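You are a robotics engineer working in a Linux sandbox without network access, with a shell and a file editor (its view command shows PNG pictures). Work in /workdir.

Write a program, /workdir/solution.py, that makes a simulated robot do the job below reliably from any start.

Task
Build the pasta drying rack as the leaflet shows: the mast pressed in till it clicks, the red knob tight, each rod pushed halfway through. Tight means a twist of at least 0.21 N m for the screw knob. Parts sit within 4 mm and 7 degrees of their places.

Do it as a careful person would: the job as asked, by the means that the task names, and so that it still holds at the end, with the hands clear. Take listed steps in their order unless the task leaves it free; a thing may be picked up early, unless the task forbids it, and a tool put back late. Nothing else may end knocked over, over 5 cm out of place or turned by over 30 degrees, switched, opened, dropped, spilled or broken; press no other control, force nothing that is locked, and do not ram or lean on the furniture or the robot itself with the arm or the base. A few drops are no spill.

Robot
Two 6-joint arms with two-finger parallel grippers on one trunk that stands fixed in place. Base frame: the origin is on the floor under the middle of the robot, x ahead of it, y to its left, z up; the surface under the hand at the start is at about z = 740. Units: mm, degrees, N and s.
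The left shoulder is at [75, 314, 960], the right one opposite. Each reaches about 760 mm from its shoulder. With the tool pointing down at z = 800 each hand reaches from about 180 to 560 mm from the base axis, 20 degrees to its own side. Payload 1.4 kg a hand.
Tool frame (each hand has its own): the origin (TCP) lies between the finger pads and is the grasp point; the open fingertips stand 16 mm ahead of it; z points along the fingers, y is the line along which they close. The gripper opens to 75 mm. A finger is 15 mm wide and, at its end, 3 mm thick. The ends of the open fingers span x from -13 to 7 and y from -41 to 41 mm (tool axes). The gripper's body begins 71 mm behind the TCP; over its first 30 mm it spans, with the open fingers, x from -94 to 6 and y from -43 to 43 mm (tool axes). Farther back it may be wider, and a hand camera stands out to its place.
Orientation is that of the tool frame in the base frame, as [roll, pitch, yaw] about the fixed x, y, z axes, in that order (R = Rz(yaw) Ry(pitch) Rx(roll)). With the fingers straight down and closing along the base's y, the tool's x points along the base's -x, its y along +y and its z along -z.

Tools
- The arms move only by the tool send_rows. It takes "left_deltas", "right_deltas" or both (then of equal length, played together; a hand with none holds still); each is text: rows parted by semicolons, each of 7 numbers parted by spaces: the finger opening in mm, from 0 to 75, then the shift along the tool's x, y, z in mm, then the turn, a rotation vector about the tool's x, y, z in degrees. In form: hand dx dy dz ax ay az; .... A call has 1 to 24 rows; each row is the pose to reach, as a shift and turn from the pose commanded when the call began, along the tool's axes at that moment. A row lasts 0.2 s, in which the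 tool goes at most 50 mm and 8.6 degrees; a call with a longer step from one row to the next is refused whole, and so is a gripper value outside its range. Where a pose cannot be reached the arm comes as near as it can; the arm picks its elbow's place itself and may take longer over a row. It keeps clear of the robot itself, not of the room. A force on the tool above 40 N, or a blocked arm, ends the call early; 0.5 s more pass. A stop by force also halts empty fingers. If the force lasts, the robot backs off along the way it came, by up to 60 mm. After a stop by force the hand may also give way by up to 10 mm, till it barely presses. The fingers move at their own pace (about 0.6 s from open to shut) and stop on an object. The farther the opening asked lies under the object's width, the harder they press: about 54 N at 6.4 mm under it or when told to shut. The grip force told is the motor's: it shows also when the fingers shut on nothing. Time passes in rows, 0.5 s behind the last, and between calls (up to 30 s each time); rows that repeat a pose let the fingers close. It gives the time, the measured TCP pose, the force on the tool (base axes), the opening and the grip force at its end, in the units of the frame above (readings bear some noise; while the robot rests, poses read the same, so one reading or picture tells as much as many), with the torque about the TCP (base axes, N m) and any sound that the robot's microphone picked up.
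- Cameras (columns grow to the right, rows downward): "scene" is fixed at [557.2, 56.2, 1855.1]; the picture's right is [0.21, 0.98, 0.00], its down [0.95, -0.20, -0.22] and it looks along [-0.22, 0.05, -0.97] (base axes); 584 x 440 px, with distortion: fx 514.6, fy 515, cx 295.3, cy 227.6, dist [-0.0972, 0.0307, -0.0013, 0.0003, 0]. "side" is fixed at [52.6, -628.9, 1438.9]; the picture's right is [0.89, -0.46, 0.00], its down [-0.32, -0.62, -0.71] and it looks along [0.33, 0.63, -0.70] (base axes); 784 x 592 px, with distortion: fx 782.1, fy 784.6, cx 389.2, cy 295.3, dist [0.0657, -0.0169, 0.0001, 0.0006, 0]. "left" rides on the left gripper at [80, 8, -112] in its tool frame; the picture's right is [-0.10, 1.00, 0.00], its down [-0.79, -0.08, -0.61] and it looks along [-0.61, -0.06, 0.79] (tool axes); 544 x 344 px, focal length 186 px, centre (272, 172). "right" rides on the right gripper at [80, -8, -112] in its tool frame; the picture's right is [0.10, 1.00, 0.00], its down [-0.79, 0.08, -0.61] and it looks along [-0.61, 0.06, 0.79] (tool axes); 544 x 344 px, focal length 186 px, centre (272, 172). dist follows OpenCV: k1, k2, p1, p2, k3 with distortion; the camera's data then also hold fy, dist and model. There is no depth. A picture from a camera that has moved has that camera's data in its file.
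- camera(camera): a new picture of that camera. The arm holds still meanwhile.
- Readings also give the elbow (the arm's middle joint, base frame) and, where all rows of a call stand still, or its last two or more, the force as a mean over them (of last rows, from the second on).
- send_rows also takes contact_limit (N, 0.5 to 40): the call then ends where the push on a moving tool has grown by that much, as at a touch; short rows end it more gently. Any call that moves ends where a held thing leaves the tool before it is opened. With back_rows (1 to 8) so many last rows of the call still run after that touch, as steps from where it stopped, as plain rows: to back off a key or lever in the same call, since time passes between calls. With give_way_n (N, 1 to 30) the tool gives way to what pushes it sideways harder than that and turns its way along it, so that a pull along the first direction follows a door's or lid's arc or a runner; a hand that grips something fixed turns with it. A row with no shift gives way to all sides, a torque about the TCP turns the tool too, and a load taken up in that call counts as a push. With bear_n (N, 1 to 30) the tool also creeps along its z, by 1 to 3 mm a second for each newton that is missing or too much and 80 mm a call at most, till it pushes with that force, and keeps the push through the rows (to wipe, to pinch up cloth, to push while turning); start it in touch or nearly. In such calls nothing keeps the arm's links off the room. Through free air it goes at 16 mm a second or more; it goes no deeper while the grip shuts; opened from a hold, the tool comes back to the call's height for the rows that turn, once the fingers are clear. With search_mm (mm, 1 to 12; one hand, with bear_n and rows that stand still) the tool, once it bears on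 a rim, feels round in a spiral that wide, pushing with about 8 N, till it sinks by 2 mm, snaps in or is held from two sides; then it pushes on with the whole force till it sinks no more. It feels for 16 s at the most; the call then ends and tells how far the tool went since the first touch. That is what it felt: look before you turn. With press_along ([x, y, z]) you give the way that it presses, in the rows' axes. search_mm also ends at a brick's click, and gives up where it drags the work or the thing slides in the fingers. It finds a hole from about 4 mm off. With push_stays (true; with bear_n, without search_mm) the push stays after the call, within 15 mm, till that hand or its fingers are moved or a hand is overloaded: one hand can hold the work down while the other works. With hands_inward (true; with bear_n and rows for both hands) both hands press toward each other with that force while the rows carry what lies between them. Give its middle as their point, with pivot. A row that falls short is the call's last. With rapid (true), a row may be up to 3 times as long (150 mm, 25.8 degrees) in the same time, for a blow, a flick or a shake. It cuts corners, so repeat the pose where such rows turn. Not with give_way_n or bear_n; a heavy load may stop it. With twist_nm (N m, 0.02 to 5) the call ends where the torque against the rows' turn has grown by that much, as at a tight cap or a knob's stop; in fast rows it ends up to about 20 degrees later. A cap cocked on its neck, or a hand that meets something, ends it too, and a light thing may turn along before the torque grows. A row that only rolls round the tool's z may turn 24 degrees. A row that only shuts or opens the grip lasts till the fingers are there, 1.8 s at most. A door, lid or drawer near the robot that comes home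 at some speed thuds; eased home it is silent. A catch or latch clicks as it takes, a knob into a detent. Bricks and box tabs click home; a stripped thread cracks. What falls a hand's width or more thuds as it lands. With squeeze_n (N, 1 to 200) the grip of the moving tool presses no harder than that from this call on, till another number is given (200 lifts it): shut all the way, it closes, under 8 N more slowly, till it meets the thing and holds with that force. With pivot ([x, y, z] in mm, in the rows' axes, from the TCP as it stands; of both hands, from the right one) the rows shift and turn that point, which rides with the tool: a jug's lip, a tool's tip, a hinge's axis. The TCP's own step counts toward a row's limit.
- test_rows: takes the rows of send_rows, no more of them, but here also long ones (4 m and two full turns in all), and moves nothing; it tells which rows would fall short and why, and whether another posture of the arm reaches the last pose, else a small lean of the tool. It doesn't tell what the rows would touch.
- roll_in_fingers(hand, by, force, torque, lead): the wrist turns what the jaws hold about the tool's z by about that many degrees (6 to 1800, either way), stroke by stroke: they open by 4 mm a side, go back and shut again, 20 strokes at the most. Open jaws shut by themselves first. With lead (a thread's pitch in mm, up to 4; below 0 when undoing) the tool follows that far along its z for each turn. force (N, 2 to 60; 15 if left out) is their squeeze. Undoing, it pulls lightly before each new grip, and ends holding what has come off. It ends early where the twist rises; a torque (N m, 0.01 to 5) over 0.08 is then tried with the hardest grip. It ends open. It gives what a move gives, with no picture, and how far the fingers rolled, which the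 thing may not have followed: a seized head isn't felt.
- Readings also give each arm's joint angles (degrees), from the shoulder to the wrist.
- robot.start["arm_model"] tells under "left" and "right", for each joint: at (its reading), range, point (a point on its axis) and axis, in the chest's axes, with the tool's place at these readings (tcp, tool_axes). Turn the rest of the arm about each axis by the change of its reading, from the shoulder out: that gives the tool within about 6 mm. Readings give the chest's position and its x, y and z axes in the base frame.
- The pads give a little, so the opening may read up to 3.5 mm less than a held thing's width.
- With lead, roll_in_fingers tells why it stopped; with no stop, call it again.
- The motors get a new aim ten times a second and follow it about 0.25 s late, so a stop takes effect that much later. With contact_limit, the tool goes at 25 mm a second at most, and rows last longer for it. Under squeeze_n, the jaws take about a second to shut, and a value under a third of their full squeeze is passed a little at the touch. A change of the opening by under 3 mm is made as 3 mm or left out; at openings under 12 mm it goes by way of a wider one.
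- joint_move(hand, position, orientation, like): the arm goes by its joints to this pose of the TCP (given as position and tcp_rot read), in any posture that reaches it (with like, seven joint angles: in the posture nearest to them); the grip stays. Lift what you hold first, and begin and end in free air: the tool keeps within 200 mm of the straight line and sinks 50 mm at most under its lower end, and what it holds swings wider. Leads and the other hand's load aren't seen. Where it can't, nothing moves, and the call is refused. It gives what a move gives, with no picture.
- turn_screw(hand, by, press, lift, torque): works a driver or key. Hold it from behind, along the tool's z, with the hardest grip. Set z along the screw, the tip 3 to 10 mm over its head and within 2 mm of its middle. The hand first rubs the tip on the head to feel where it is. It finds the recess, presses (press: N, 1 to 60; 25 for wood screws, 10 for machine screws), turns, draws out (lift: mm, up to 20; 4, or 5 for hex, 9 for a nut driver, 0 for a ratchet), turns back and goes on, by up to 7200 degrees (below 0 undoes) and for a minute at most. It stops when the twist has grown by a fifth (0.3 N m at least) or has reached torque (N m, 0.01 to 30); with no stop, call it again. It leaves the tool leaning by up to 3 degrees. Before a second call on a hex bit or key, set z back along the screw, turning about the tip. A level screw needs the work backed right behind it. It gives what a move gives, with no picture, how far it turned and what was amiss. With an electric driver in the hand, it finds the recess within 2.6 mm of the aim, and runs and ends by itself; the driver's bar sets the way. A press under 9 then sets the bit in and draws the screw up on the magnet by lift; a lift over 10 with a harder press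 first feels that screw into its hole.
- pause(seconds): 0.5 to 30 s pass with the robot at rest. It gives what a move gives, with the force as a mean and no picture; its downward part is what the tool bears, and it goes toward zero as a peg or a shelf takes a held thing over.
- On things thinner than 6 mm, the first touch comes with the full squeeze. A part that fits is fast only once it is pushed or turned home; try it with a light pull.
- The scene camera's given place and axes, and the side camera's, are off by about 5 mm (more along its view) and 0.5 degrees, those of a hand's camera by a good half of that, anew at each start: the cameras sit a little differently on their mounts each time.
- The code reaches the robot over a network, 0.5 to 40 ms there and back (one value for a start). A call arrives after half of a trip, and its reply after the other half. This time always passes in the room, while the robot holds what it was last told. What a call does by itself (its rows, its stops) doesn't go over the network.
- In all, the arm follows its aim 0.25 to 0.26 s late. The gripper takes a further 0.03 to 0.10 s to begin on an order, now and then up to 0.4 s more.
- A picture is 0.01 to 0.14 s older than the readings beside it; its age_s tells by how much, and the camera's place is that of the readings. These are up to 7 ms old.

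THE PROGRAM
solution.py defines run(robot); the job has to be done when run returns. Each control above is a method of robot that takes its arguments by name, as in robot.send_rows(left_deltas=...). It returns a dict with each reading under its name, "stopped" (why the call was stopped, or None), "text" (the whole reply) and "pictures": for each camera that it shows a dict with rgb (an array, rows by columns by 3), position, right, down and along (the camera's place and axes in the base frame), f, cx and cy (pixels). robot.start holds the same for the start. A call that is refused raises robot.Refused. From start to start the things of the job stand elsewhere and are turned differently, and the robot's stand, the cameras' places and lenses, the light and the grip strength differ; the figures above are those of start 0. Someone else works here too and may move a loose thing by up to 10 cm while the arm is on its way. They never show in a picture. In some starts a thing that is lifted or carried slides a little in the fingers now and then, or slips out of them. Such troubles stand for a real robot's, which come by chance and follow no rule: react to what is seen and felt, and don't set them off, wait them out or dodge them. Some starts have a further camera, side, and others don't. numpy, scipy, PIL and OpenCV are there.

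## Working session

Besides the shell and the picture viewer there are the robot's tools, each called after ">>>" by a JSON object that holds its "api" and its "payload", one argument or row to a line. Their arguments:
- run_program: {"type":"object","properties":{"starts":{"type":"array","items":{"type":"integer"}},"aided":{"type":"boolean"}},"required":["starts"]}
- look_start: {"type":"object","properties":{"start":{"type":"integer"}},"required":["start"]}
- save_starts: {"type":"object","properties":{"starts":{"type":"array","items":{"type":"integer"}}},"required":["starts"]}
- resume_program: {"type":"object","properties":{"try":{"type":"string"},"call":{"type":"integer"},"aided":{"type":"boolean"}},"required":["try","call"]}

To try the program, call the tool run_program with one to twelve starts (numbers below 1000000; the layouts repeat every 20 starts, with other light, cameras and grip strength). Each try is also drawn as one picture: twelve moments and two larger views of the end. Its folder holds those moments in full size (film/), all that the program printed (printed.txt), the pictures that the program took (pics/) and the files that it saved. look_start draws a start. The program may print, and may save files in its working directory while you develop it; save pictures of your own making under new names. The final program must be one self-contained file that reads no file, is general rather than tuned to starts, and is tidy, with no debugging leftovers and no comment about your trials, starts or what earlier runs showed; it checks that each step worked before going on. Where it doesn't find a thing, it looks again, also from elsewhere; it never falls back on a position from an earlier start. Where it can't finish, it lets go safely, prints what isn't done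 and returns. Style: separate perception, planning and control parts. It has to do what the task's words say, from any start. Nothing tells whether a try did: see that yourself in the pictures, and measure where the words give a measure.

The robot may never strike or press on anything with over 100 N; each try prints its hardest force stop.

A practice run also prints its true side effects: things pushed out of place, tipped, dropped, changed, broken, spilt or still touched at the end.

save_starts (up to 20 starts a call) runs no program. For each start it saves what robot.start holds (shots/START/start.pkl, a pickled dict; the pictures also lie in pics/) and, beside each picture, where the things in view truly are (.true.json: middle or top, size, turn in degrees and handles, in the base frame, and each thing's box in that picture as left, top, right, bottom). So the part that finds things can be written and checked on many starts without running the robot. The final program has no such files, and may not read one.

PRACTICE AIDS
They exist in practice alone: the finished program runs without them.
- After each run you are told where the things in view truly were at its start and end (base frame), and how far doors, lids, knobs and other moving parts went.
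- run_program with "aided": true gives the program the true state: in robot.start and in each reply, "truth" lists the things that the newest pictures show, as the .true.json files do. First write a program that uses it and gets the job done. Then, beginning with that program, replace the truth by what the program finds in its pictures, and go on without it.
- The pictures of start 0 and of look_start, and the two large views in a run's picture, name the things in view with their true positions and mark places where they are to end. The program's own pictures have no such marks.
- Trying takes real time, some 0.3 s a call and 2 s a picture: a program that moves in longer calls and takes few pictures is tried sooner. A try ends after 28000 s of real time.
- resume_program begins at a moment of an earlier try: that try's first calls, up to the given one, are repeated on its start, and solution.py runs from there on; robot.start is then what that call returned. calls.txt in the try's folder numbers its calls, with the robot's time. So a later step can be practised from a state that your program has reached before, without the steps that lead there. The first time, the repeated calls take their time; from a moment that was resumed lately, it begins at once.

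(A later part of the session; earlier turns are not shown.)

```bash
cd /workdir && cat src/a_*.py src/b_*.py src/c_*.py
```

```text
"""Builds the pasta drying rack with two soft arms, guided by the hand cameras."""
import collections
import contextlib
import copy
import functools
import itertools

import cv2
import numpy as np
from scipy.sparse.csgraph import dijkstra
from scipy.spatial import ConvexHull
from scipy.spatial.transform import Rotation

cv2.setNumThreads(1)

# =====================================================================================
# Geometry: poses are 4 x 4 matrices, lengths are mm and angles degrees
# =====================================================================================

EX, EY, EZ = np.eye(3)


def unit(v):
    v = np.asarray(v, float)
    return v / (np.linalg.norm(v, axis=-1, keepdims=True) + 1e-12)


def cross(a, b):
    a, b = np.asarray(a), np.asarray(b)
    return np.stack([a[..., 1] * b[..., 2] - a[..., 2] * b[..., 1], a[..., 2] * b[..., 0] - a[..., 0] * b[..., 2],
                     a[..., 0] * b[..., 1] - a[..., 1] * b[..., 0]], -1)


def shift(x=0.0, y=0.0, z=0.0):
    pose = np.eye(4)
    pose[:3, 3] = x, y, z
    return pose


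def turn(rotvec):
    """The pose that turns by a rotation vector."""
    x, y, z = np.radians(rotvec)
    angle = np.sqrt(x * x + y * y + z * z) + 1e-12
    k = np.array([[0, -z, y], [z, 0, -x], [-y, x, 0]]) / angle
    pose = np.eye(4)
    pose[:3, :3] += np.sin(angle) * k + (1 - np.cos(angle)) * k @ k
    return pose


def rot_x(angle):
    return turn((angle, 0, 0))


def rot_y(angle):
    return turn((0, angle, 0))


def rot_z(angle):
    return turn((0, 0, angle))


def frame(origin, x, y, z):
    pose = np.eye(4)
    pose[:3] = np.column_stack([x, y, z, origin])
    return pose


def inverse(pose):
    return np.linalg.inv(pose)


def place(pose, points):
    return np.asarray(points) @ pose[:3, :3].T + pose[:3, 3]


def rotvec_of(pose):
    return Rotation.from_matrix(pose[:3, :3]).as_rotvec(degrees=True)


def difference(a, b):
    """Shift and turn (base axes, about the pose's own origin) that take pose b to pose a."""
    return np.r_[a[:3, 3] - b[:3, 3], rotvec_of(a[:3, :3] @ b[:3, :3].T)]


def nudged(pose, step):
    moved = pose.copy()
    moved[:3, :3] = turn(step[3:])[:3, :3] @ pose[:3, :3]
    moved[:3, 3] += step[:3]
    return moved


def stepped(step):
    """The pose that shifts by step[:3] and turns by step[3:]."""
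    return nudged(np.eye(4), step)


def adjoint(pose):
    """Takes a step in the pose's own axes to a twist (mm, radians) about the base frame's origin."""
    matrix = np.zeros((6, 6))
    matrix[:3, :3], matrix[3:, 3:] = pose[:3, :3], np.radians(pose[:3, :3])
    matrix[:3, 3:] = cross(pose[:3, 3], matrix[3:, 3:].T).T
    return matrix


def blend(a, b, share):
    return nudged(a, difference(b, a) * share)


def heading(vector):
    return np.degrees(np.arctan2(vector[1], vector[0]))


def wrapped(angle, period=360.0):
    return (angle + period / 2) % period - period / 2


def angle_between(a, b):
    return np.degrees(np.arccos(np.clip(unit(a) @ unit(b), -1, 1)))


class Solid:
    """A convex solid, as corner points and as face planes."""

    def __init__(self, corners):
        self.corners = np.asarray(corners, float)
        self.planes = np.unique(np.round(ConvexHull(self.corners).equations, 5), axis=0)
        self.middle = (self.corners.min(0) + self.corners.max(0)) / 2
        self.radius = np.linalg.norm(self.corners - self.middle, axis=1).max()

    def clearance(self, points):
        """About how far points lie outside (below 0: inside)."""
        return (points @ self.planes[:, :3].T + self.planes[:, 3]).max(-1)

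    def entry(self, eye, points, grow=0.0):
        """The share of the way from eye to each point at which the solid begins (inf: never)."""
        height = self.planes[:, :3] @ eye + self.planes[:, 3] - grow
        slope = (points - eye) @ self.planes[:, :3].T
        share = -height / np.where(np.abs(slope) < 1e-9, 1e-9, slope)
        first = np.where(slope <= -1e-9, share, -np.inf).max(1)
        last = np.where(slope > -1e-9, share, np.inf).min(1)
        return np.where((first < last) & (first > 0), first, np.inf)


def box(x, y, z):
    return Solid(list(itertools.product(x, y, z)))


def drum(radius, z, sides=12, x=0.0):
    ring = np.radians(np.arange(sides) * 360 / sides)
    return Solid([(x + radius * np.cos(a), radius * np.sin(a), h) for a in ring for h in z])


class Frame:
    """Something with a pose, which stands in the room or rides on a parent frame."""

    def __init__(self, offset, parent=None):
        self.offset, self.parent, self.slot = offset, parent, None

    @property
    def pose(self):
        return self.offset if self.parent is None else self.parent.pose @ self.offset

    def rides_on(self, other):
        return self.parent is not None and (self.parent is other or self.parent.rides_on(other))

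    def twists(self, count):
        """How the frame moves with each of the estimator's unknowns."""
        twists = np.zeros((6, count)) if self.parent is None else self.parent.twists(count)
        if self.slot is not None:
            twists[:, self.slot] += self.own_twists()
        return twists

    def own_twists(self):
        return adjoint(self.pose)

    def correct(self, step):
        self.offset = self.offset @ stepped(step)


# =====================================================================================
# The parts: each has its origin in the middle of its bottom face and z along its axis
# =====================================================================================

WOOD, BROWN, RED, MARBLE, STEEL, BLACK, MAT = range(7)
TABLE_Z = 740.0


class Shape:
    """Solids, for hiding and for clearance, and edge samples, for fitting to pictures.

    A sample is a point on the core line of a rounded edge, with the line's direction, the rounding's
    radius and the normals of the two faces that meet. The limb of a cylinder has side = 1 or -1.
    """

    def __init__(self, material):
        self.material = material
        self.solids = []
        self._rows = []

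    def _sample(self, point, along, radius, face_a, face_b, side=0, inner=False, material=None):
        self._rows.append([*point, *along, *face_a, *face_b, radius, side, inner,
                           self.material if material is None else material])

    def add_box(self, x, y, z, roundings=(0.5, 0.5, 0.5), top=True, bottom=True):
        self.solids.append(box(x, y, z))
        span = np.array([x, y, z], float)
        for k, rounding in enumerate(roundings):
            i, j = (k + 1) % 3, (k + 2) % 3
            length = span[k, 1] - span[k, 0] - 4
            count = int(np.clip(length / 3, 2, 24))
            for end_i, end_j in itertools.product((0, 1), repeat=2):
                a, b = np.eye(3)[i] * (2 * end_i - 1), np.eye(3)[j] * (2 * end_j - 1)
                if (a[2] + b[2] > 0 and not top) or (a[2] + b[2] < 0 and not bottom):
                    continue
                for n in range(count):
                    point = np.zeros(3)
                    point[[i, j, k]] = span[i, end_i], span[j, end_j], span[k, 0] + 2 + length * (n + 0.5) / count
                    self._sample(point - rounding * (a + b), np.eye(3)[k], rounding, a, b)
        return self

    def add_drum(self, radius, z, rounding=0.6, count=32, top=True, bottom=True, material=None):
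        self.solids.append(drum(radius, z))
        steps = int(np.clip((z[1] - z[0] - 3) / 3, 1, 50))
        for n, side in itertools.product(range(steps), (1, -1)):
            height = z[0] + 1.5 + (z[1] - z[0] - 3) * (n + 0.5) / steps
            self._sample((0, 0, height), EZ, radius, EX, EX, side, material=material)
        for height, up, wanted in ((z[0], -EZ, bottom), (z[1], EZ, top)):
            for a in np.radians(np.arange(count) * 360 / count) if wanted else ():
                out = np.array([np.cos(a), np.sin(a), 0])
                self._sample(out * (radius - rounding) + EZ * height - up * rounding, cross(EZ, out), rounding, out, up,
                             material=material)
        return self

    def add_solid(self, solid):
        self.solids.append(solid)
        return self

    def add_square_hole(self, width, height, up):
        for out, n in itertools.product((EX, EY, -EX, -EY), np.linspace(-0.32, 0.32, 4)):
            along = cross(EZ, out)
            self._sample((out / 2 + along * n) * width + EZ * height, along, 0, up, -out, inner=True)
        return self

    def add_round_hole(self, middle, radius, normal, count=12):
        u = unit(cross(normal, (0.6, 0.0, 0.8)))
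        for a in np.radians(np.arange(count) * 360 / count):
            out = u * np.cos(a) + cross(normal, u) * np.sin(a)
            self._sample(np.asarray(middle) + out * radius, cross(normal, out), 0, normal, -out, inner=True)
        return self

    def done(self):
        rows = np.array(self._rows, float).reshape(-1, 16)
        self.point, self.along, self.face_a, self.face_b = (rows[:, k:k + 3] for k in (0, 3, 6, 9))
        self.radius, self.side = rows[:, 12], rows[:, 13]
        self.inner, self.materials = rows[:, 14] > 0, rows[:, 15].astype(int)
        self.corners = np.vstack([solid.corners for solid in self.solids])
        self.middle = (self.corners.min(0) + self.corners.max(0)) / 2
        self.size = np.ptp(self.corners, axis=0)
        return self


def both(half):
    return -half, half


BLOCK_HEIGHT, SPACER_HEIGHT, COLLAR_HEIGHT, KNOB_HEIGHT, FOOT_HEIGHT = 24.0, 26.0, 9.0, 26.0, 30.0
BLOCK_LENGTH = {"short block": 84.0, "medium block": 112.0, "long block": 140.0}
TENON, SHOULDER, SHAFT_TOP, MAST_LENGTH = 18.5, 168.5, 291.5, 317.0
ROD_LENGTH, ROD_HOLE_INSET = 260.0, 14.0


def block_shape(length):
    shape = Shape(WOOD).add_box(both(length / 2), both(18), (0, BLOCK_HEIGHT))
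    shape.add_square_hole(17.5, BLOCK_HEIGHT, EZ).add_square_hole(17.5, 0, -EZ)
    for end, side in itertools.product((1, -1), repeat=2):
        shape.add_round_hole((end * (length / 2 - ROD_HOLE_INSET), side * 18, BLOCK_HEIGHT / 2), 5.7, side * EY)
    return shape.done()


SHAPES = {name: block_shape(length) for name, length in BLOCK_LENGTH.items()}
SHAPES.update({
    "foot": Shape(MARBLE).add_box(both(70), both(70), (0, FOOT_HEIGHT), (1.5, 1.5, 1.5))
    .add_square_hole(23, FOOT_HEIGHT, EZ).done(),
    "mast": Shape(WOOD).add_box(both(10.2), both(10.2), (0, TENON), (2, 2, 0.5), top=False)
    .add_box(both(14), both(14), (TENON, SHOULDER)).add_box(both(8.2), both(8.2), (SHOULDER, SHAFT_TOP), (2.8, 2.8, 0.5), bottom=False)
    .add_drum(3.4, (SHAFT_TOP, MAST_LENGTH), 1.2, count=8, bottom=False, material=STEEL).done(),
    "spacer": Shape(BROWN).add_box(both(14), both(14), (0, SPACER_HEIGHT))
    .add_square_hole(17.5, SPACER_HEIGHT, EZ).add_square_hole(17.5, 0, -EZ).done(),
    "collar": Shape(BROWN).add_drum(20, (0, COLLAR_HEIGHT), count=40)
    .add_round_hole((0, 0, COLLAR_HEIGHT), 4.4, EZ).add_round_hole((0, 0, 0), 4.4, -EZ).done(),
    "knob": Shape(RED).add_drum(9.8, (0, 7.8), top=False).add_drum(15.8, (7.8, 21), top=False)
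    .add_drum(15.8, (18, KNOB_HEIGHT), 5.8, bottom=False).done(),
    "rod": Shape(WOOD).add_drum(5, (0, ROD_LENGTH), 1.0, count=10).done(),
    "rod rest": Shape(BROWN).add_box(both(108), (72, 88), (0, 12)).add_box(both(108), (-88, -72), (0, 12))
    .add_box(both(8), both(72), (0, 4)).done(),
    "leaflet": Shape(MARBLE).add_box((0, 2), both(212), (0, 300))
    .add_solid(Solid([(x, y, z) for x, z in ((3, 2), (3, 260), (164, 95)) for y in both(210)])).done(),
})
WEIGHTS = {"mast": 1.05, "short block": 0.4, "medium block": 0.55, "long block": 0.7, "spacer": 0.08, "collar": 0.07,
           "knob": 0.2, "rod": 0.13}
ROUND = ("collar", "knob", "rod")
KIT = ["foot", "mast", *BLOCK_LENGTH, "spacer", "spacer", "collar", "knob"] + ["rod"] * 6


class Lie:
    """A way for a part to lie: its pose from the place on the table under its middle."""

    def __init__(self, kind, tipped=(0, 0, 0), period=180.0, lift=0.0, usual=True):
        corners = place(turn(tipped), SHAPES[kind].corners)
        low, high = corners.min(0), corners.max(0)
        self.kind, self.period, self.usual, self.lift, self.size = kind, period, usual, lift, high - low
        self.pose = shift(*-(low + high)[:2] / 2, lift - low[2]) @ turn(tipped)
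        self.heights = TABLE_Z + lift + self.size[2] * np.array([0, 0.5, 1])

    def at(self, x, y, yaw):
        return shift(x, y, TABLE_Z) @ rot_z(yaw) @ self.pose


LIES = [Lie("foot", period=90), Lie("mast", (0, 90, 0), 360), Lie("rod", (0, 90, 0), lift=12),
        Lie("spacer", period=90), Lie("collar", period=0), Lie("knob", period=0),
        *(Lie(kind) for kind in BLOCK_LENGTH), *(Lie(kind, (90, 0, 0), usual=False) for kind in BLOCK_LENGTH),
        Lie("rod", (0, 90, 0), usual=False), Lie("spacer", (0, 90, 0), usual=False),
        Lie("knob", (0, 180, 0), 0, usual=False), Lie("knob", (0, 90, 0), 360, usual=False)]


class Body(Frame):
    """A shape at a pose."""

    def __init__(self, kind, offset, parent=None, shape=None):
        super().__init__(offset, parent)
        self.kind, self.shape = kind, shape or SHAPES[kind]

    @property
    def middle(self):
        return place(self.pose, self.shape.middle)

    def at(self, pose):
        return Body(self.kind, pose, shape=self.shape)


# =====================================================================================
# The arms: kinematics, their errors, and the room that they take up
# =====================================================================================

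SHOULDERS = {"left": shift(60, 300, 960), "right": shift(60, -300, 960)}
JOINT_AXES = (2, 1, 1, 1, 0, 2)
JOINT_PLACES = np.array([(0, 0, 0), (20, 0, 0), (0, 0, 264), (-60, 0, 245), (0, 0, 74), (0, 0, 0)], float)
TOOL_PLACE = np.array([44.0, 0.0, 166.3])
JOINT_RANGES = np.array([(-148, 173), (-88, 118), (2, 175), (-88, 88), (-88, 88), (-118, 118)], float)
JOINT_STIFFNESS = np.radians([80, 80, 80, 10, 10, 10])
JOINT_FRICTION = np.array([0.45, 0.55, 0.55, 0.65, 0.65, 0.6])
LOAD_FRICTION = np.array([0.0, 0.06, 0.04, 0.15, 0.3, 0.0])
MAX_OPENING, STRAIGHT_ELBOW = 75.0, 16.0


def links(angles):
    """The poses of the six links and of the tool, from the shoulder, for any number of postures."""
    radians = np.radians(angles)
    poses = np.tile(np.eye(4), radians.shape[:-1] + (7, 1, 1))
    poses[..., :6, :3, 3], poses[..., 6, :3, 3] = JOINT_PLACES, TOOL_PLACE
    cos, sin = np.cos(radians), np.sin(radians)
    for k, axis in enumerate(JOINT_AXES):
        i, j = (axis + 1) % 3, (axis + 2) % 3
        poses[..., k, i, i] = poses[..., k, j, j] = cos[..., k]
        poses[..., k, j, i], poses[..., k, i, j] = sin[..., k], -sin[..., k]
    for k in range(1, 7):
        poses[..., k, :, :] = poses[..., k - 1, :, :] @ poses[..., k, :, :]
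    return poses


def joint_lines(poses):
    """A point on each joint's axis, and the axis, from the links' poses."""
    return poses[..., :6, :3, 3], np.stack([poses[..., k, :3, axis] for k, axis in enumerate(JOINT_AXES)], -2)


def joint_effects(poses, point):
    """How a point on the tool shifts (mm) and how the tool turns (degrees) for a degree of each joint."""
    points, axes = joint_lines(poses)
    return np.hstack([cross(np.radians(axes), point - points), axes]).T


def posture(tool):
    """The joint angles for tool poses given from the shoulder; nan where they are out of reach."""
    axes = tool[..., :3, :3]
    wrist = tool[..., :3, 3] - axes @ TOOL_PLACE
    swing = np.arctan2(wrist[..., 1], wrist[..., 0])
    cos, sin = np.cos(swing)[..., None], np.sin(swing)[..., None]
    ahead, aside = cos * axes[..., 0, :] + sin * axes[..., 1, :], cos * axes[..., 1, :] - sin * axes[..., 0, :]
    pitch = (np.arctan2(ahead[..., 2], axes[..., 2, 2]) + 1) % (2 * np.pi) - 1
    out = np.hypot(wrist[..., 0], wrist[..., 1]) - JOINT_PLACES[1, 0] - JOINT_PLACES[4, 2] * np.sin(pitch)
    up = wrist[..., 2] - JOINT_PLACES[4, 2] * np.cos(pitch)
    upper, fore = np.linalg.norm(JOINT_PLACES[2:4], axis=1)
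    cosine = (out ** 2 + up ** 2 - upper ** 2 - fore ** 2) / (2 * upper * fore)
    bend = np.arccos(np.where(np.abs(cosine) < 1, cosine, np.nan))
    lean = np.arctan2(out, up) - np.arctan2(fore * np.sin(bend), upper + fore * np.cos(bend))
    elbow = bend - np.arctan2(JOINT_PLACES[3, 0], JOINT_PLACES[3, 2])
    return np.degrees(np.stack([swing, lean, elbow, pitch - lean - elbow, -np.arcsin(np.clip(aside[..., 2], -1, 1)),
                                np.arctan2(aside[..., 0], aside[..., 1])], -1))


def slackness(angles):
    """0 for a firm posture. It grows as the elbow straightens or the wrist folds, where the robot sets its joints less exactly."""
    bend, fold = np.radians(angles[..., 2]) + np.arctan2(*JOINT_PLACES[3, ::2]), np.radians(angles[..., 4])
    return np.clip(0.72 / np.nan_to_num(np.sin(bend) ** 2 * np.abs(np.cos(fold)) + 1e-3, nan=1e-3) - 1, 0, 20)


def weight_torques(angles):
    """About what torque (N m) the arm's own weight puts on each joint."""
    poses = links(angles)
    points, axes = joint_lines(poses)
    torques = np.zeros(np.shape(angles))
    for link, middle, mass in ((1, (0, 0, 132), 1.3), (2, (-30, 0, 122), 1.0), (3, (0, 0, 74), 0.8), (5, (0, 0, 80), 0.7)):
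        arms = (poses[..., link, :3, :] @ (*middle, 1))[..., None, :] - points
        torques[..., :link + 1] += (cross(arms, EZ * -9.81e-3 * mass) * axes).sum(-1)[..., :link + 1]
    return torques


class Hand(Frame):
    """The true tool frame. A joint lies off its motor by a fixed offset, by sag, by play and by a passing rest."""

    USUAL_ERRORS = np.array([(0, 0, 0, 0, 0, 0), (0, 0.03, 0.05, 0.35, 0.5, 0), (0.15, 0, 0, 0.08, 0.12, 0.1), (0,) * 6])
    ERROR_SIGMA = np.array([(1.5, 2, 2, 3, 3, 3), (0.01, 0.1, 0.15, 0.3, 0.4, 0.01), (0.05, 0.01, 0.01, 0.05, 0.07, 0.06),
                            (0.06, 0.09, 0.09, 0.13, 0.12, 0.1)])

    def __init__(self, side):
        super().__init__(np.eye(4), Frame(SHOULDERS[side]))
        self.side, self.errors, self.opening = side, self.USUAL_ERRORS, MAX_OPENING
        self.trail, self.strain, self.barred = np.zeros(6), np.zeros(6), []
        self.set_motors(np.zeros(6))

    def _causes(self, motors):
        torques = weight_torques(motors) + self.strain
        return np.stack([np.ones_like(torques), torques, np.clip(self.trail + 10 * torques, -1, 1), np.ones_like(torques)], -2)

    def set_motors(self, motors):
        self.motors, self.causes = motors, self._causes(motors)
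        self.correct(np.zeros(self.errors.size))

    def correct(self, step):
        self.errors = self.errors + step.reshape(self.errors.shape)
        self.angles = self.motors + (self.errors * self.causes).sum(0)
        self.offset = links(self.angles)[6]

    def jacobian(self, angles, point):
        return joint_effects(self.parent.pose @ links(angles), point)

    def own_twists(self):
        twists = self.jacobian(self.angles, np.zeros(3))
        twists[3:] = np.radians(twists[3:])
        return np.hstack([twists * cause for cause in self.causes])

    def motors_for(self, angles):
        return angles - (self.errors * self._causes(angles - self.errors[0])).sum(-2)

    def angles_for(self, poses):
        return posture(inverse(self.parent.pose) @ poses)

    def pose_at(self, angles):
        return self.parent.pose @ links(angles)[..., 6, :, :]

    def leeway(self, angles):
        """How many degrees the tightest joint has left; far below 0 for what is out of reach."""
        motors = angles - self.errors[0]
        spare = np.minimum(motors - JOINT_RANGES[:, 0], JOINT_RANGES[:, 1] - motors)
        spare[..., 2] = np.minimum(spare[..., 2], (np.minimum(motors, angles)[..., 2] - STRAIGHT_ELBOW) / 1.5)
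        return np.nan_to_num(spare.min(-1), nan=-99.0)


def chain(start, end, count):
    """A row of balls (x, y, z, radius)."""
    return np.linspace(start, end, count)


def finger_balls(side, opening):
    """Balls along the rims of a finger, which is a wedge that flares toward the tool's -x."""
    rims = np.vstack([chain((3.2, 2, 13.2, 2.8), (-5.5, 2, 13.2, 2.8), 3),
                      chain((3, 2.2, 8, 3), (2, 4.5, -16, 5), 5), chain((1, 8, -27, 8), (-3, 15, -54, 15), 3),
                      chain((-10, 2.2, 9, 3), (-32, 4.5, -18, 5), 7), chain((-42, 8, -32, 8), (-62, 15, -54, 13), 3),
                      [(-6, 3, -2, 4), (-14, 5, -18, 7), (-20, 11, -38, 13), (-32, 15, -56, 15),
                       (-78, 8, -58, 10), (-78, 22, -58, 10), (-89, 8, -60, 8), (-89, 22, -60, 8)]])
    return rims * (1, side, 1, 1) + (0, side * opening / 2, 0, 0)


def tool_balls(side, opening):
    """The first FINGER_BALLS of them are the fingers."""
    lens = 8 if side == "left" else -8
    plate = [(x, y, -80, 13) for x in (-83, -63, -44, -24, -4) for y in (-36, -18, 0, 18, 36)]
    racks = [(x, y * (opening / 2 + 20), -72, 14) for x in (-72, -44, -16, -4) for y in (1, -1)]
    return np.vstack([finger_balls(1, opening), finger_balls(-1, opening), plate, racks, [(-82, 0, -106, 19)],
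                      chain((-44, 0, -108, 32), (-44, 0, -178, 33), 4), chain((-5, lens, -121, 8), (70, lens, -121, 8), 6),
                      [(87, lens, -121, 17)]])


FINGER_BALLS = 2 * len(finger_balls(1, 0))
LINK_BALLS = {1: chain((0, 0, 40, 46), (0, 0, 264, 48), 6),
              2: np.vstack([[(-45, 0, 15, 54)], chain((-60, 0, 55, 42), (-60, 0, 245, 45), 6)]),
              3: np.array([(-45, 0, 74, 37), (-70, 0, 74, 37), (-35, 0, 25, 44)], float)}


def arm_balls(hand, angles, opening, load=()):
    """The balls of the tool, then of its load, then of the links: middles for each posture, and radii."""
    poses = hand.parent.pose @ links(angles)
    groups = [(6, np.vstack([tool_balls(hand.side, opening), np.reshape(load, (-1, 4))])), *LINK_BALLS.items()]
    middles = [balls[:, :3] @ np.swapaxes(poses[..., k, :3, :3], -1, -2) + poses[..., k, None, :3, 3] for k, balls in groups]
    return np.concatenate(middles, -2), np.concatenate([balls[:, 3] for _, balls in groups])


@functools.lru_cache(32)
def tool_shape(opening):
    tool = Shape(BLACK).add_solid(box((-94, 6), both(max(45, opening / 2 + 33)), (-92, -66)))
    tool.add_solid(drum(30, (-200, -92), 8, -44)).add_solid(box((-94, -70), both(16), (-118, -92)))
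    tool.add_solid(box((-15, 75), both(13), (-128, -116))).add_solid(box((88, 106), both(20), (-137, -106)))
    outlines = ([(6, 16, 3), (-9, 16, 3), (6, -20, 10), (-38, -20, 10)], [(6, -20, 10), (-38, -20, 10), (7, -40, 20), (-62, -40, 20)],
                [(7, -40, 20), (-62, -40, 20), (7, -54, 31), (-94, -54, 31), (7, -66, 31), (-94, -66, 31)])
    for side, outline in itertools.product((1, -1), outlines):
        tool.add_solid(Solid([(x, side * (opening / 2 + y), z) for x, z, thick in outline for y in (0, thick)]))
    return tool


def arm_bodies(hand, angles=None, opening=None):
    """The arm as solids: as it is, or as it would be."""
    poses, tool = hand.parent.pose @ links(hand.angles if angles is None else angles), tool_shape(round(opening or hand.opening))
    bodies = [Body("hand", np.eye(4), hand, tool) if angles is None else Body("hand", poses[6], shape=tool)]
    return bodies + [Body("link", poses[k], shape=shape) for k, shape in LINK_SHAPES.items()]


LINK_SHAPES = {1: Shape(BLACK).add_solid(drum(44, (-115, 300), 8)), 2: Shape(BLACK).add_solid(drum(46, (-20, 280), 8, -55)),
               3: Shape(BLACK).add_solid(box((-100, -10), both(34), (0, 108)))}
STAND = Body("stand", np.eye(4), shape=Shape(BLACK).add_solid(box((-80, 170), both(425), (792, 850)))
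             .add_solid(box((-85, -15), both(35), (850, 1400))).add_solid(box((-170, 60), both(120), (1400, 1650)))
             .add_solid(box((18, 102), (258, 342), (850, 995))).add_solid(box((18, 102), (-342, -258), (850, 995))))
```

```bash
cd /workdir && cat src/f_*.py && cat src/g_*.py | head -230
```

```text
# =====================================================================================
# Planning: clearances and paths
# =====================================================================================

FAR = 30.0
TRANSIT_MARGIN = 12.0


def load_balls(body, pose):
    """Balls round a body, which is at the pose in the tool frame."""
    balls = []
    for solid in body.shape.solids:
        half = np.ptp(solid.corners, axis=0) / 2
        way, radius = np.eye(3)[half.argmax()] * half.max(), np.hypot(*np.sort(half)[:2])
        count = int(np.clip(2 * half.max() / radius, 2, 22))
        ends = place(pose, [solid.middle - way * (1 - 1 / count), solid.middle + way * (1 - 1 / count)])
        balls.append(chain((*ends[0], radius), (*ends[1], radius), count))
    return np.vstack(balls)


def furniture(table):
    """The table, and a wall at each of its three far edges."""
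    (front, right), (back, left) = table
    top = Shape(MAT).add_solid(box((front - 10, 2000), both(2000), (TABLE_Z - 200, TABLE_Z)))
    walls = Shape(MAT).add_solid(box((back - 10, 2000), both(2000), (0, 2000)))
    walls.add_solid(box(both(2000), (-2000, right - 10), (0, 2000))).add_solid(box((front, 2000), (left + 30, 2000), (0, 930)))
    return [Body("table", np.eye(4), shape=top), Body("walls", np.eye(4), shape=walls)]


class Room:
    """What one arm has to keep clear of, as things stand at one moment."""

    def __init__(self, hand, bodies):
        self.hand, self.bodies, self.solids = hand, list(bodies), []
        for body in bodies:
            pose = body.pose
            back, grow = inverse(pose), {"hand": 12.0, "link": 12.0, "stand": 8.0}.get(body.kind, 0.0)
            self.solids += [(body, place(pose, solid.middle), solid.radius + grow, solid.planes @ back - (0, 0, 0, grow))
                            for solid in body.shape.solids]

    def without(self, bodies, also=()):
        return Room(self.hand, [body for body in self.bodies if body not in bodies] + list(also))

    def gap(self, balls):
        """The least gap between balls and all but the table."""
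        return min(((planes[:, :3] @ balls[:, :3].T + planes[:, 3:]).max(0) - balls[:, 3]).min()
                   for body, _, _, planes in self.solids if body.kind != "table")

    def clearance(self, angles, opening, load=(), touch=(), floor=True):
        """For each posture the least gap, less an allowance for the bulky parts.

        The load may meet what is in touch. Without floor, the fingertips and the load may meet the table.
        """
        angles = np.reshape(angles, (-1, 6))
        if len(angles) > 300:
            return np.concatenate([self.clearance(part, opening, load, touch, floor) for part in np.array_split(angles, 2)])
        middles, radii = arm_balls(self.hand, np.nan_to_num(angles), opening, load)
        number = np.arange(len(radii))
        first_link = len(radii) - sum(len(balls) for balls in LINK_BALLS.values())
        is_load, is_link = (number >= first_link - len(load)) & (number < first_link), number >= first_link
        upper_arm = is_link & (number < first_link + len(LINK_BALLS[1]))
        is_tip = (number < FINGER_BALLS) & (radii < 4.2)
        radii = radii + np.where(is_link, 8, np.where(is_load | (number < FINGER_BALLS), 0, 2))
        gaps, squares = np.full(middles.shape[:2], FAR), (middles ** 2).sum(-1)
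        low, high = middles.min((0, 1)), middles.max((0, 1))
        for body, middle, radius, planes in self.solids:
            if np.linalg.norm(middle - np.clip(middle, low, high)) < radius + FAR + radii.max():
                near = squares - 2 * middles @ middle + middle @ middle < (radius + radii + FAR) ** 2
                near[:, (is_load & (body in touch)) | (upper_arm & (body is STAND))] = False
                if body.kind == "table" and not floor:
                    near[:, is_load | is_tip] = False
                near = np.nonzero(near)
                gaps[near] = np.minimum(gaps[near], (planes[:, :3] @ middles[near].T + planes[:, 3:]).max(0) - radii[near[1]])
        far_out = is_load | ((number < first_link - len(load)) & (number >= first_link - len(load) - 3))
        for mine, own in ((far_out, is_link), ((number < first_link) & (number % 3 == 0), upper_arm)):
            between = np.linalg.norm(middles[:, mine, None] - middles[:, None, own], axis=-1) - radii[own]
            gaps[:, mine] = np.minimum(gaps[:, mine], between.min(-1) - radii[mine] + TRANSIT_MARGIN)
        gaps = np.min([gaps.min(1), *((travel(angles, barred) - 30) / 2 for barred in self.hand.barred)], axis=0)
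        return np.where(np.isnan(angles).any(1), -99.0, gaps)

    def path(self, start, goal, opening, load=(), margin=TRANSIT_MARGIN):
        """Postures from start to goal, between which the joints can go straight; None if none is found."""
        rng, nodes = np.random.default_rng(0), np.array([start, goal])
        at_ends = self.clearance(nodes, opening, load) - 1

        def passable(i, j):
            length = travel(nodes[i], nodes[j])
            shares = np.linspace(0, 1, int(length / 10) + 2)
            needed = np.full(len(shares), margin)
            for node, way in ((i, shares), (j, 1 - shares)):
                if node < 2:
                    needed = np.minimum(needed, at_ends[node] + 0.1 * length * way)
            postures = nodes[i] + shares[:, None] * (nodes[j] - nodes[i])
            return all((self.clearance(postures[k::step], opening, load) >= needed[k::step]).all()
                       for k, step in ((len(shares) // 8, max(len(shares) // 4, 1)), (0, 1)))

        checked = {}
        for attempt in range(5):
            if attempt:
                fresh = self._detours(start, goal, attempt, rng)
                fresh = fresh[self.hand.leeway(fresh) > 3]
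                nodes = np.vstack([nodes, fresh[self.clearance(fresh, opening, load) > margin + 2][:20]])
            costs = travel(nodes[:, None], nodes[None]) + 40
            for _ in range(60):
                for (i, j), free in checked.items():
                    costs[i, j] = costs[j, i] = costs[i, j] if free else 0
                before, route = dijkstra(costs, indices=1, return_predecessors=True)[1], [0]
                while before[route[-1]] >= 0:
                    route.append(before[route[-1]])
                if route[-1] != 1:
                    break
                for pair in (tuple(sorted(pair)) for pair in itertools.pairwise(route)):
                    if pair not in checked:
                        checked[pair] = passable(*pair)
                    if not checked[pair]:
                        break
                else:
                    return nodes[route]
        return None

    def _detours(self, start, goal, attempt, rng):
        """Postures to go by: at first the ends lifted or drawn back, later chance ones."""
        if attempt > 1:
            around = start + rng.uniform(0, 1, (60, 1)).round() * (goal - start) * rng.uniform(0.6, 1, (60, 6))
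            return around + rng.normal(size=(60, 6)) * (10, 12, 10, 14, 14, 18) * (attempt - 1) - (0, 10, 0, 0, 0, 0)
        ends = np.array([start, goal, (start + goal) / 2])
        poses = self.hand.pose_at(ends[:2])
        moved = [shift(0, 0, 70) @ poses, poses @ shift(0, 0, -70), shift(0, 0, 150) @ poses]
        return np.vstack([*map(self.hand.angles_for, moved), *(ends - (0, lean, bend, 0, 0, 0) for lean, bend in ((15, 5), (35, -10))),
                          np.column_stack([ends[:, 0], np.tile(FOLDED[1:], (3, 1))])])


FOLDED = np.array([0, -50, 125, 55, 0, 0], float)


def travel(a, b):
    """About how far (mm) the farthest bit of the arm goes between two postures."""
    return np.linalg.norm((a - b) * (8, 8, 7, 5, 4, 3), axis=-1)


# =====================================================================================
# Planning: grips, and where a gripped part can be taken
# =====================================================================================

HOVER, RISE = 45.0, 28.0
TILTS = np.array([-44, -35, -25, -15, -5, 5, 15, 22, 29, 35, 40, 45, 50, 55])
HOPELESS = -50


def tool_axes(azimuth, tilt):
    """The tool pointing down, then leaning by tilt so that it points toward the azimuth."""
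    return rot_z(azimuth) @ rot_y(180 - tilt)


def bearing(side, point):
    """The direction from a shoulder to a point."""
    return heading(point[:2] - SHOULDERS[side][:2, 3])


def stations(body):
    """Where a lying part may be gripped: (way along it from its middle, drawback)."""
    upright = abs(body.pose[2, 2]) > 0.7
    if body.kind == "mast":
        return [(z - MAST_LENGTH / 2, abs(z - 140) / 25) for z in (45, 75, 105, 130, 150)]
    if body.kind == "rod":
        return [(s * sign, drawback) for s, drawback in ((0, 0), (45, 1), (56, 0), (105, 2), (116, 4)) for sign in (1, -1)][1:]
    if body.kind in BLOCK_LENGTH:
        end = BLOCK_LENGTH[body.kind] / 2
        return [(s * sign, s / 30) for s in sorted({0, 16, 26, 34, end - 8}) for sign in ((1, -1) if s else (1,))]
    return [(0, 0)] if upright or body.kind == "spacer" else [(1, 0)]


class Grips(collections.namedtuple("Grips", "poses widths worths")):
    """Tool poses in a part's frame, with the part's width between the fingers and what each grip is worth."""

    def only(self, chosen):
        return Grips(*(column[chosen] for column in self))

    def rated(self, merits):
        return Grips(self.poses, self.widths, self.worths + merits).only(self.worths + merits > HOPELESS)


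def grips_from_above(body):
    """Ways to grip a lying part."""
    pose, size = body.pose, body.shape.size
    corners, upright = place(pose, body.shape.corners), abs(pose[2, 2]) > 0.7
    along = pose[:3, 0 if upright or body.kind in BLOCK_LENGTH else 2]
    step = 180 if not upright or body.kind in BLOCK_LENGTH else 90 if body.kind == "spacer" else 15
    top = corners[:, 2].max() - TABLE_Z
    depth = {"rod": max(top - 15, 1.5), "collar": 1.3, "knob": 7.0}.get(body.kind, 3.5)
    rows = []
    for azimuth, (way, drawback), tilt in itertools.product(heading(along) + np.arange(0, 360, step), stations(body), TILTS):
        axes = tool_axes(azimuth, tilt)
        corner = np.clip(tilt / 4 - 1.5, -9, 6)
        sunk = -min(place(axes, [(6 - corner, 0, 0), (-9 - corner, 0, 0)])[:, 2])
        for height in (depth, top - 10) if not -30 < tilt < 50 and top - 10 > depth + 4 else (depth,):
            tip = np.r_[(body.middle + way * along)[:2], TABLE_Z + height + sunk]
            width = size[np.abs(axes[:3, 1] @ pose[:3, :3]).argmax()]
            rows.append((shift(*tip) @ axes @ shift(-corner, 0, -16), width, -drawback - 4 * (height > depth)))
    tools, widths, worths = map(np.array, zip(*rows))
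    return Grips(inverse(pose) @ tools, widths, worths)


def open_width(width):
    return min(MAX_OPENING, width + (22 if width > 20 else 13))


class Destination:
    """Where a part is to go: for each variant, the poses that it passes, from hovering to seated.

    It has to be carried through the least of them; it may meet what is in touch.
    """

    def __init__(self, poses, touch=(), least=None, worths=None, base=None):
        self.base, self.touch = base or Frame(shift()), list(touch)
        self.local = inverse(self.base.pose) @ np.asarray(poses)
        self.least = self.local.shape[1] if least is None else least
        self.worths = np.zeros(len(self.local)) if worths is None else np.asarray(worths)

    @property
    def poses(self):
        return self.base.pose @ self.local

    def ease(self, hand, angles):
        """What each row of the arm's postures is worth."""
        return -0.7 * slackness(angles[:, -1])


Plan = collections.namedtuple("Plan", "score side grip width variant reached")


def best_of(plans):
    return max(filter(None, plans), default=None, key=lambda plan: plan.score)


def merit(leeway, clearance):
    """What the room left to the joints (degrees) and round the arm (mm) is worth."""
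    worth = -20 * np.exp(-leeway / 6) - 16 * np.exp(-np.clip(clearance, 0, None) / 5)
    return np.where((leeway > 1.5) & (clearance > 0), worth, 2 * HOPELESS)


def merits_along(room, tools, opening):
    """For each row of tool poses, how well the empty hand can go through them."""
    angles = room.hand.angles_for(tools)
    leeway, clearance = room.hand.leeway(angles).min(1), np.full(len(tools), -1.0)
    if (leeway > 1.5).any():
        clearance[leeway > 1.5] = room.clearance(angles[leeway > 1.5], opening, floor=False).reshape(-1, tools.shape[1]).min(1)
    return merit(leeway, clearance) - 0.7 * slackness(angles[:, 0])


def way_up(tools):
    """The three poses by which a hand leaves the table: straight up at first, then also away from the robot's stand."""
    hovers = shift(0, 0, HOVER) @ tools
    hovers[..., 0, 3] += np.clip(230 - hovers[..., 0, 3], 0, HOVER)
    return np.stack([tools, shift(0, 0, RISE) @ tools, hovers], -3)


def pick_merits(room, tools, widths):
    """For each tool pose, how well the arm can come down to it and lift a part."""
    merits, widths = np.zeros(len(tools)), np.broadcast_to(widths, len(tools))
    for width in np.unique(widths):
        merits[widths == width] = merits_along(room, way_up(tools[widths == width]), open_width(width))
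    return merits


def hindrance(rooms, body, neighbours):
    """The neighbour that has to go before the lying part can be gripped well; None if it doesn't depend on them."""
    grips, near = grips_from_above(body), [one for one in neighbours if 0 < np.linalg.norm(one.middle - body.middle) < 220]

    def worth(gone):
        return max((pick_merits(room.without(gone), body.pose @ grips.poses, grips.widths) + grips.worths).max() for room in rooms)
    if not near or worth(near) < max(worth([]) + 8, HOPELESS):
        return None
    return max(near, key=lambda one: worth([one]) - np.linalg.norm(one.middle - body.middle) / 50)


def best_delivery(room, body, grips, destination, batches=12):
    """The best pair of a grip and a variant of the destination. None if none will do."""
    hand, least = room.hand, destination.least
    angles = hand.angles_for(destination.poses[None] @ grips.poses[:, None, None]).reshape(-1, destination.poses.shape[1], 6)
    grip_of, variant_of = np.divmod(np.arange(len(angles)), len(destination.poses))
    leeway = np.minimum.accumulate(hand.leeway(angles), axis=1)
    worths = grips.worths[grip_of] + destination.worths[variant_of] + destination.ease(hand, angles)
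    hopes = merit(leeway[:, least - 1], FAR) + worths
    order = np.argsort(-hopes)
    best = Plan(1.8 * HOPELESS, *[None] * 5)
    for batch in np.split(order[:100 * batches], range(100, min(len(order), 100 * batches), 100)):
        batch = batch[hopes[batch] > best.score + 0.5]
        if not len(batch):
            break
        clearance = room.clearance(angles[batch, least - 1], grips.widths[grip_of[batch]].max() + 4, floor=False)
        bounds = merit(leeway[batch, least - 1], clearance) + worths[batch]
        for k, bound in sorted(zip(batch, bounds), key=lambda pair: -pair[1])[:25]:
            if bound > best.score + 0.5:
                grip, width = grips.poses[grip_of[k]], grips.widths[grip_of[k]]
                clearance = room.clearance(angles[k], width + 4, load_balls(body, inverse(grip)), destination.touch, False)
                merits = merit(leeway[k], np.minimum.accumulate(clearance))[least - 1:]
                merits = merits - 3.0 * np.arange(len(merits))[::-1] + worths[k]
                if merits.max() > best.score:
                    best = Plan(merits.max(), hand.side, grip, width, variant_of[k], least + merits.argmax())
    return best if best.side else None


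def best_plan(rooms, body, destination):
    """The best way, with either arm, to take a lying part to the destination in one go."""
    grips = grips_from_above(body)
    return best_of(best_delivery(room.without([body]), body, grips.rated(pick_merits(room, body.pose @ grips.poses, grips.widths)),
                                 destination) for room in rooms)


def free_spots(table, radius, bodies):
    """Places on the table where a part that reaches this far from its middle has some room."""
    low, high = np.maximum(table[0] + radius + 25, (230, -500)), np.minimum(table[1] - radius - 25, (640, 560))
    spots = np.stack(np.meshgrid(*(np.arange(a, b, 40) for a, b in zip(low, high)), TABLE_Z + 8), -1).reshape(-1, 3)
    gaps = [solid.clearance(place(inverse(body.pose), spots)) for body in bodies if body.kind not in ("table", "walls")
            for solid in body.shape.solids]
    return spots[np.min(gaps, 0) > min(radius, 45) + 18]


def onward_offers(room, body, lie, spots, destination):
    """(worth, x, y, yaw) for each spot from which this arm can take the part to the destination."""
    sample = body.at(lie.at(0, 0, 0))
    grips = grips_from_above(sample)
    lens_heights = (sample.pose @ grips.poses @ (*tool_balls("left", 0)[-1, :3], 1))[:, 2] - TABLE_Z
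    plan = best_delivery(room, sample, grips.rated(merit(90, lens_heights - 19)), destination)
    if not plan:
        return []
    azimuth = heading(-(sample.pose @ plan.grip)[:3, 0])
    options = [(*spot[:2], bearing(plan.side, spot) + off - azimuth) for spot in spots for off in (0, -30, 30)]
    merits = pick_merits(room, np.array([lie.at(*option) for option in options]) @ plan.grip, plan.width)
    best = merits.reshape(-1, 3).argmax(1) + 3 * np.arange(len(spots))
    return [(merits[k] + plan.score, *options[k]) for k in best if merits[k] > HOPELESS]


def table_lie(kind):
    return next(lie for lie in LIES if lie.kind == kind and lie.lift == 0)


def staging(rooms, body, destination, table, keep_clear=()):
    """Places on the table for a part to wait: best those from which it can go to the destination, then those near them."""
    lie, rooms = table_lie(body.kind), [room.without([body], keep_clear) for room in rooms]
    spots = free_spots(table, lie.size[0] / 2, rooms[0].bodies)
    offers = [offer for room in rooms if destination and len(spots) for offer in onward_offers(room, body, lie, spots, destination)]
    if not (offers if destination else len(spots)):
        return None
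    offers = sorted(offers, reverse=True)[:70]
    ideal = offers[0][1:3] if offers else (500, 300)
    distances = np.linalg.norm(spots[:, :2] - ideal, axis=1)
    offers += [(-36 * bool(offers) - distances[k] / 25, *spots[k, :2], bearing("left", spots[k]) + off)
               for k in np.argsort(distances)[::3] for off in np.arange(0, lie.period or 1, 60)]
    turns = np.arange(0, 360, lie.period or 90)
    rolls = [rot_z(roll) for roll in ((0, 90, 180, 270) if body.kind == "mast" else (0,))]
    poses = np.array([lie.at(x, y, yaw + extra) @ roll for _, x, y, yaw in offers for extra in turns for roll in rolls])
    return Destination(np.stack([shift(0, 0, HOVER) @ poses, poses], 1),
                       worths=np.repeat([offer[0] for offer in offers], len(turns) * len(rolls)))


Drag = collections.namedtuple("Drag", "score side tool way")


def hooking_tools(side, body):
    """Poses at which the shut fingertips reach over a lying part and just behind it, with their azimuths and tilts."""
    corners, rows = place(body.pose, body.shape.corners), []
    rim = ConvexHull(corners[:, :2]).equations
    for off, tilt, roll in itertools.product((0, -25, 25), (0, 20, 35, 45, 55, 60, 65), (0, -45, 45, -85, 85)):
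        azimuth = bearing(side, body.middle) + off
        ahead = rot_z(azimuth)[:2, 0]
        edge = np.min(-(rim[:, :2] @ body.middle[:2] + rim[:, 2]) / np.maximum(rim[:, :2] @ ahead, 1e-6))
```

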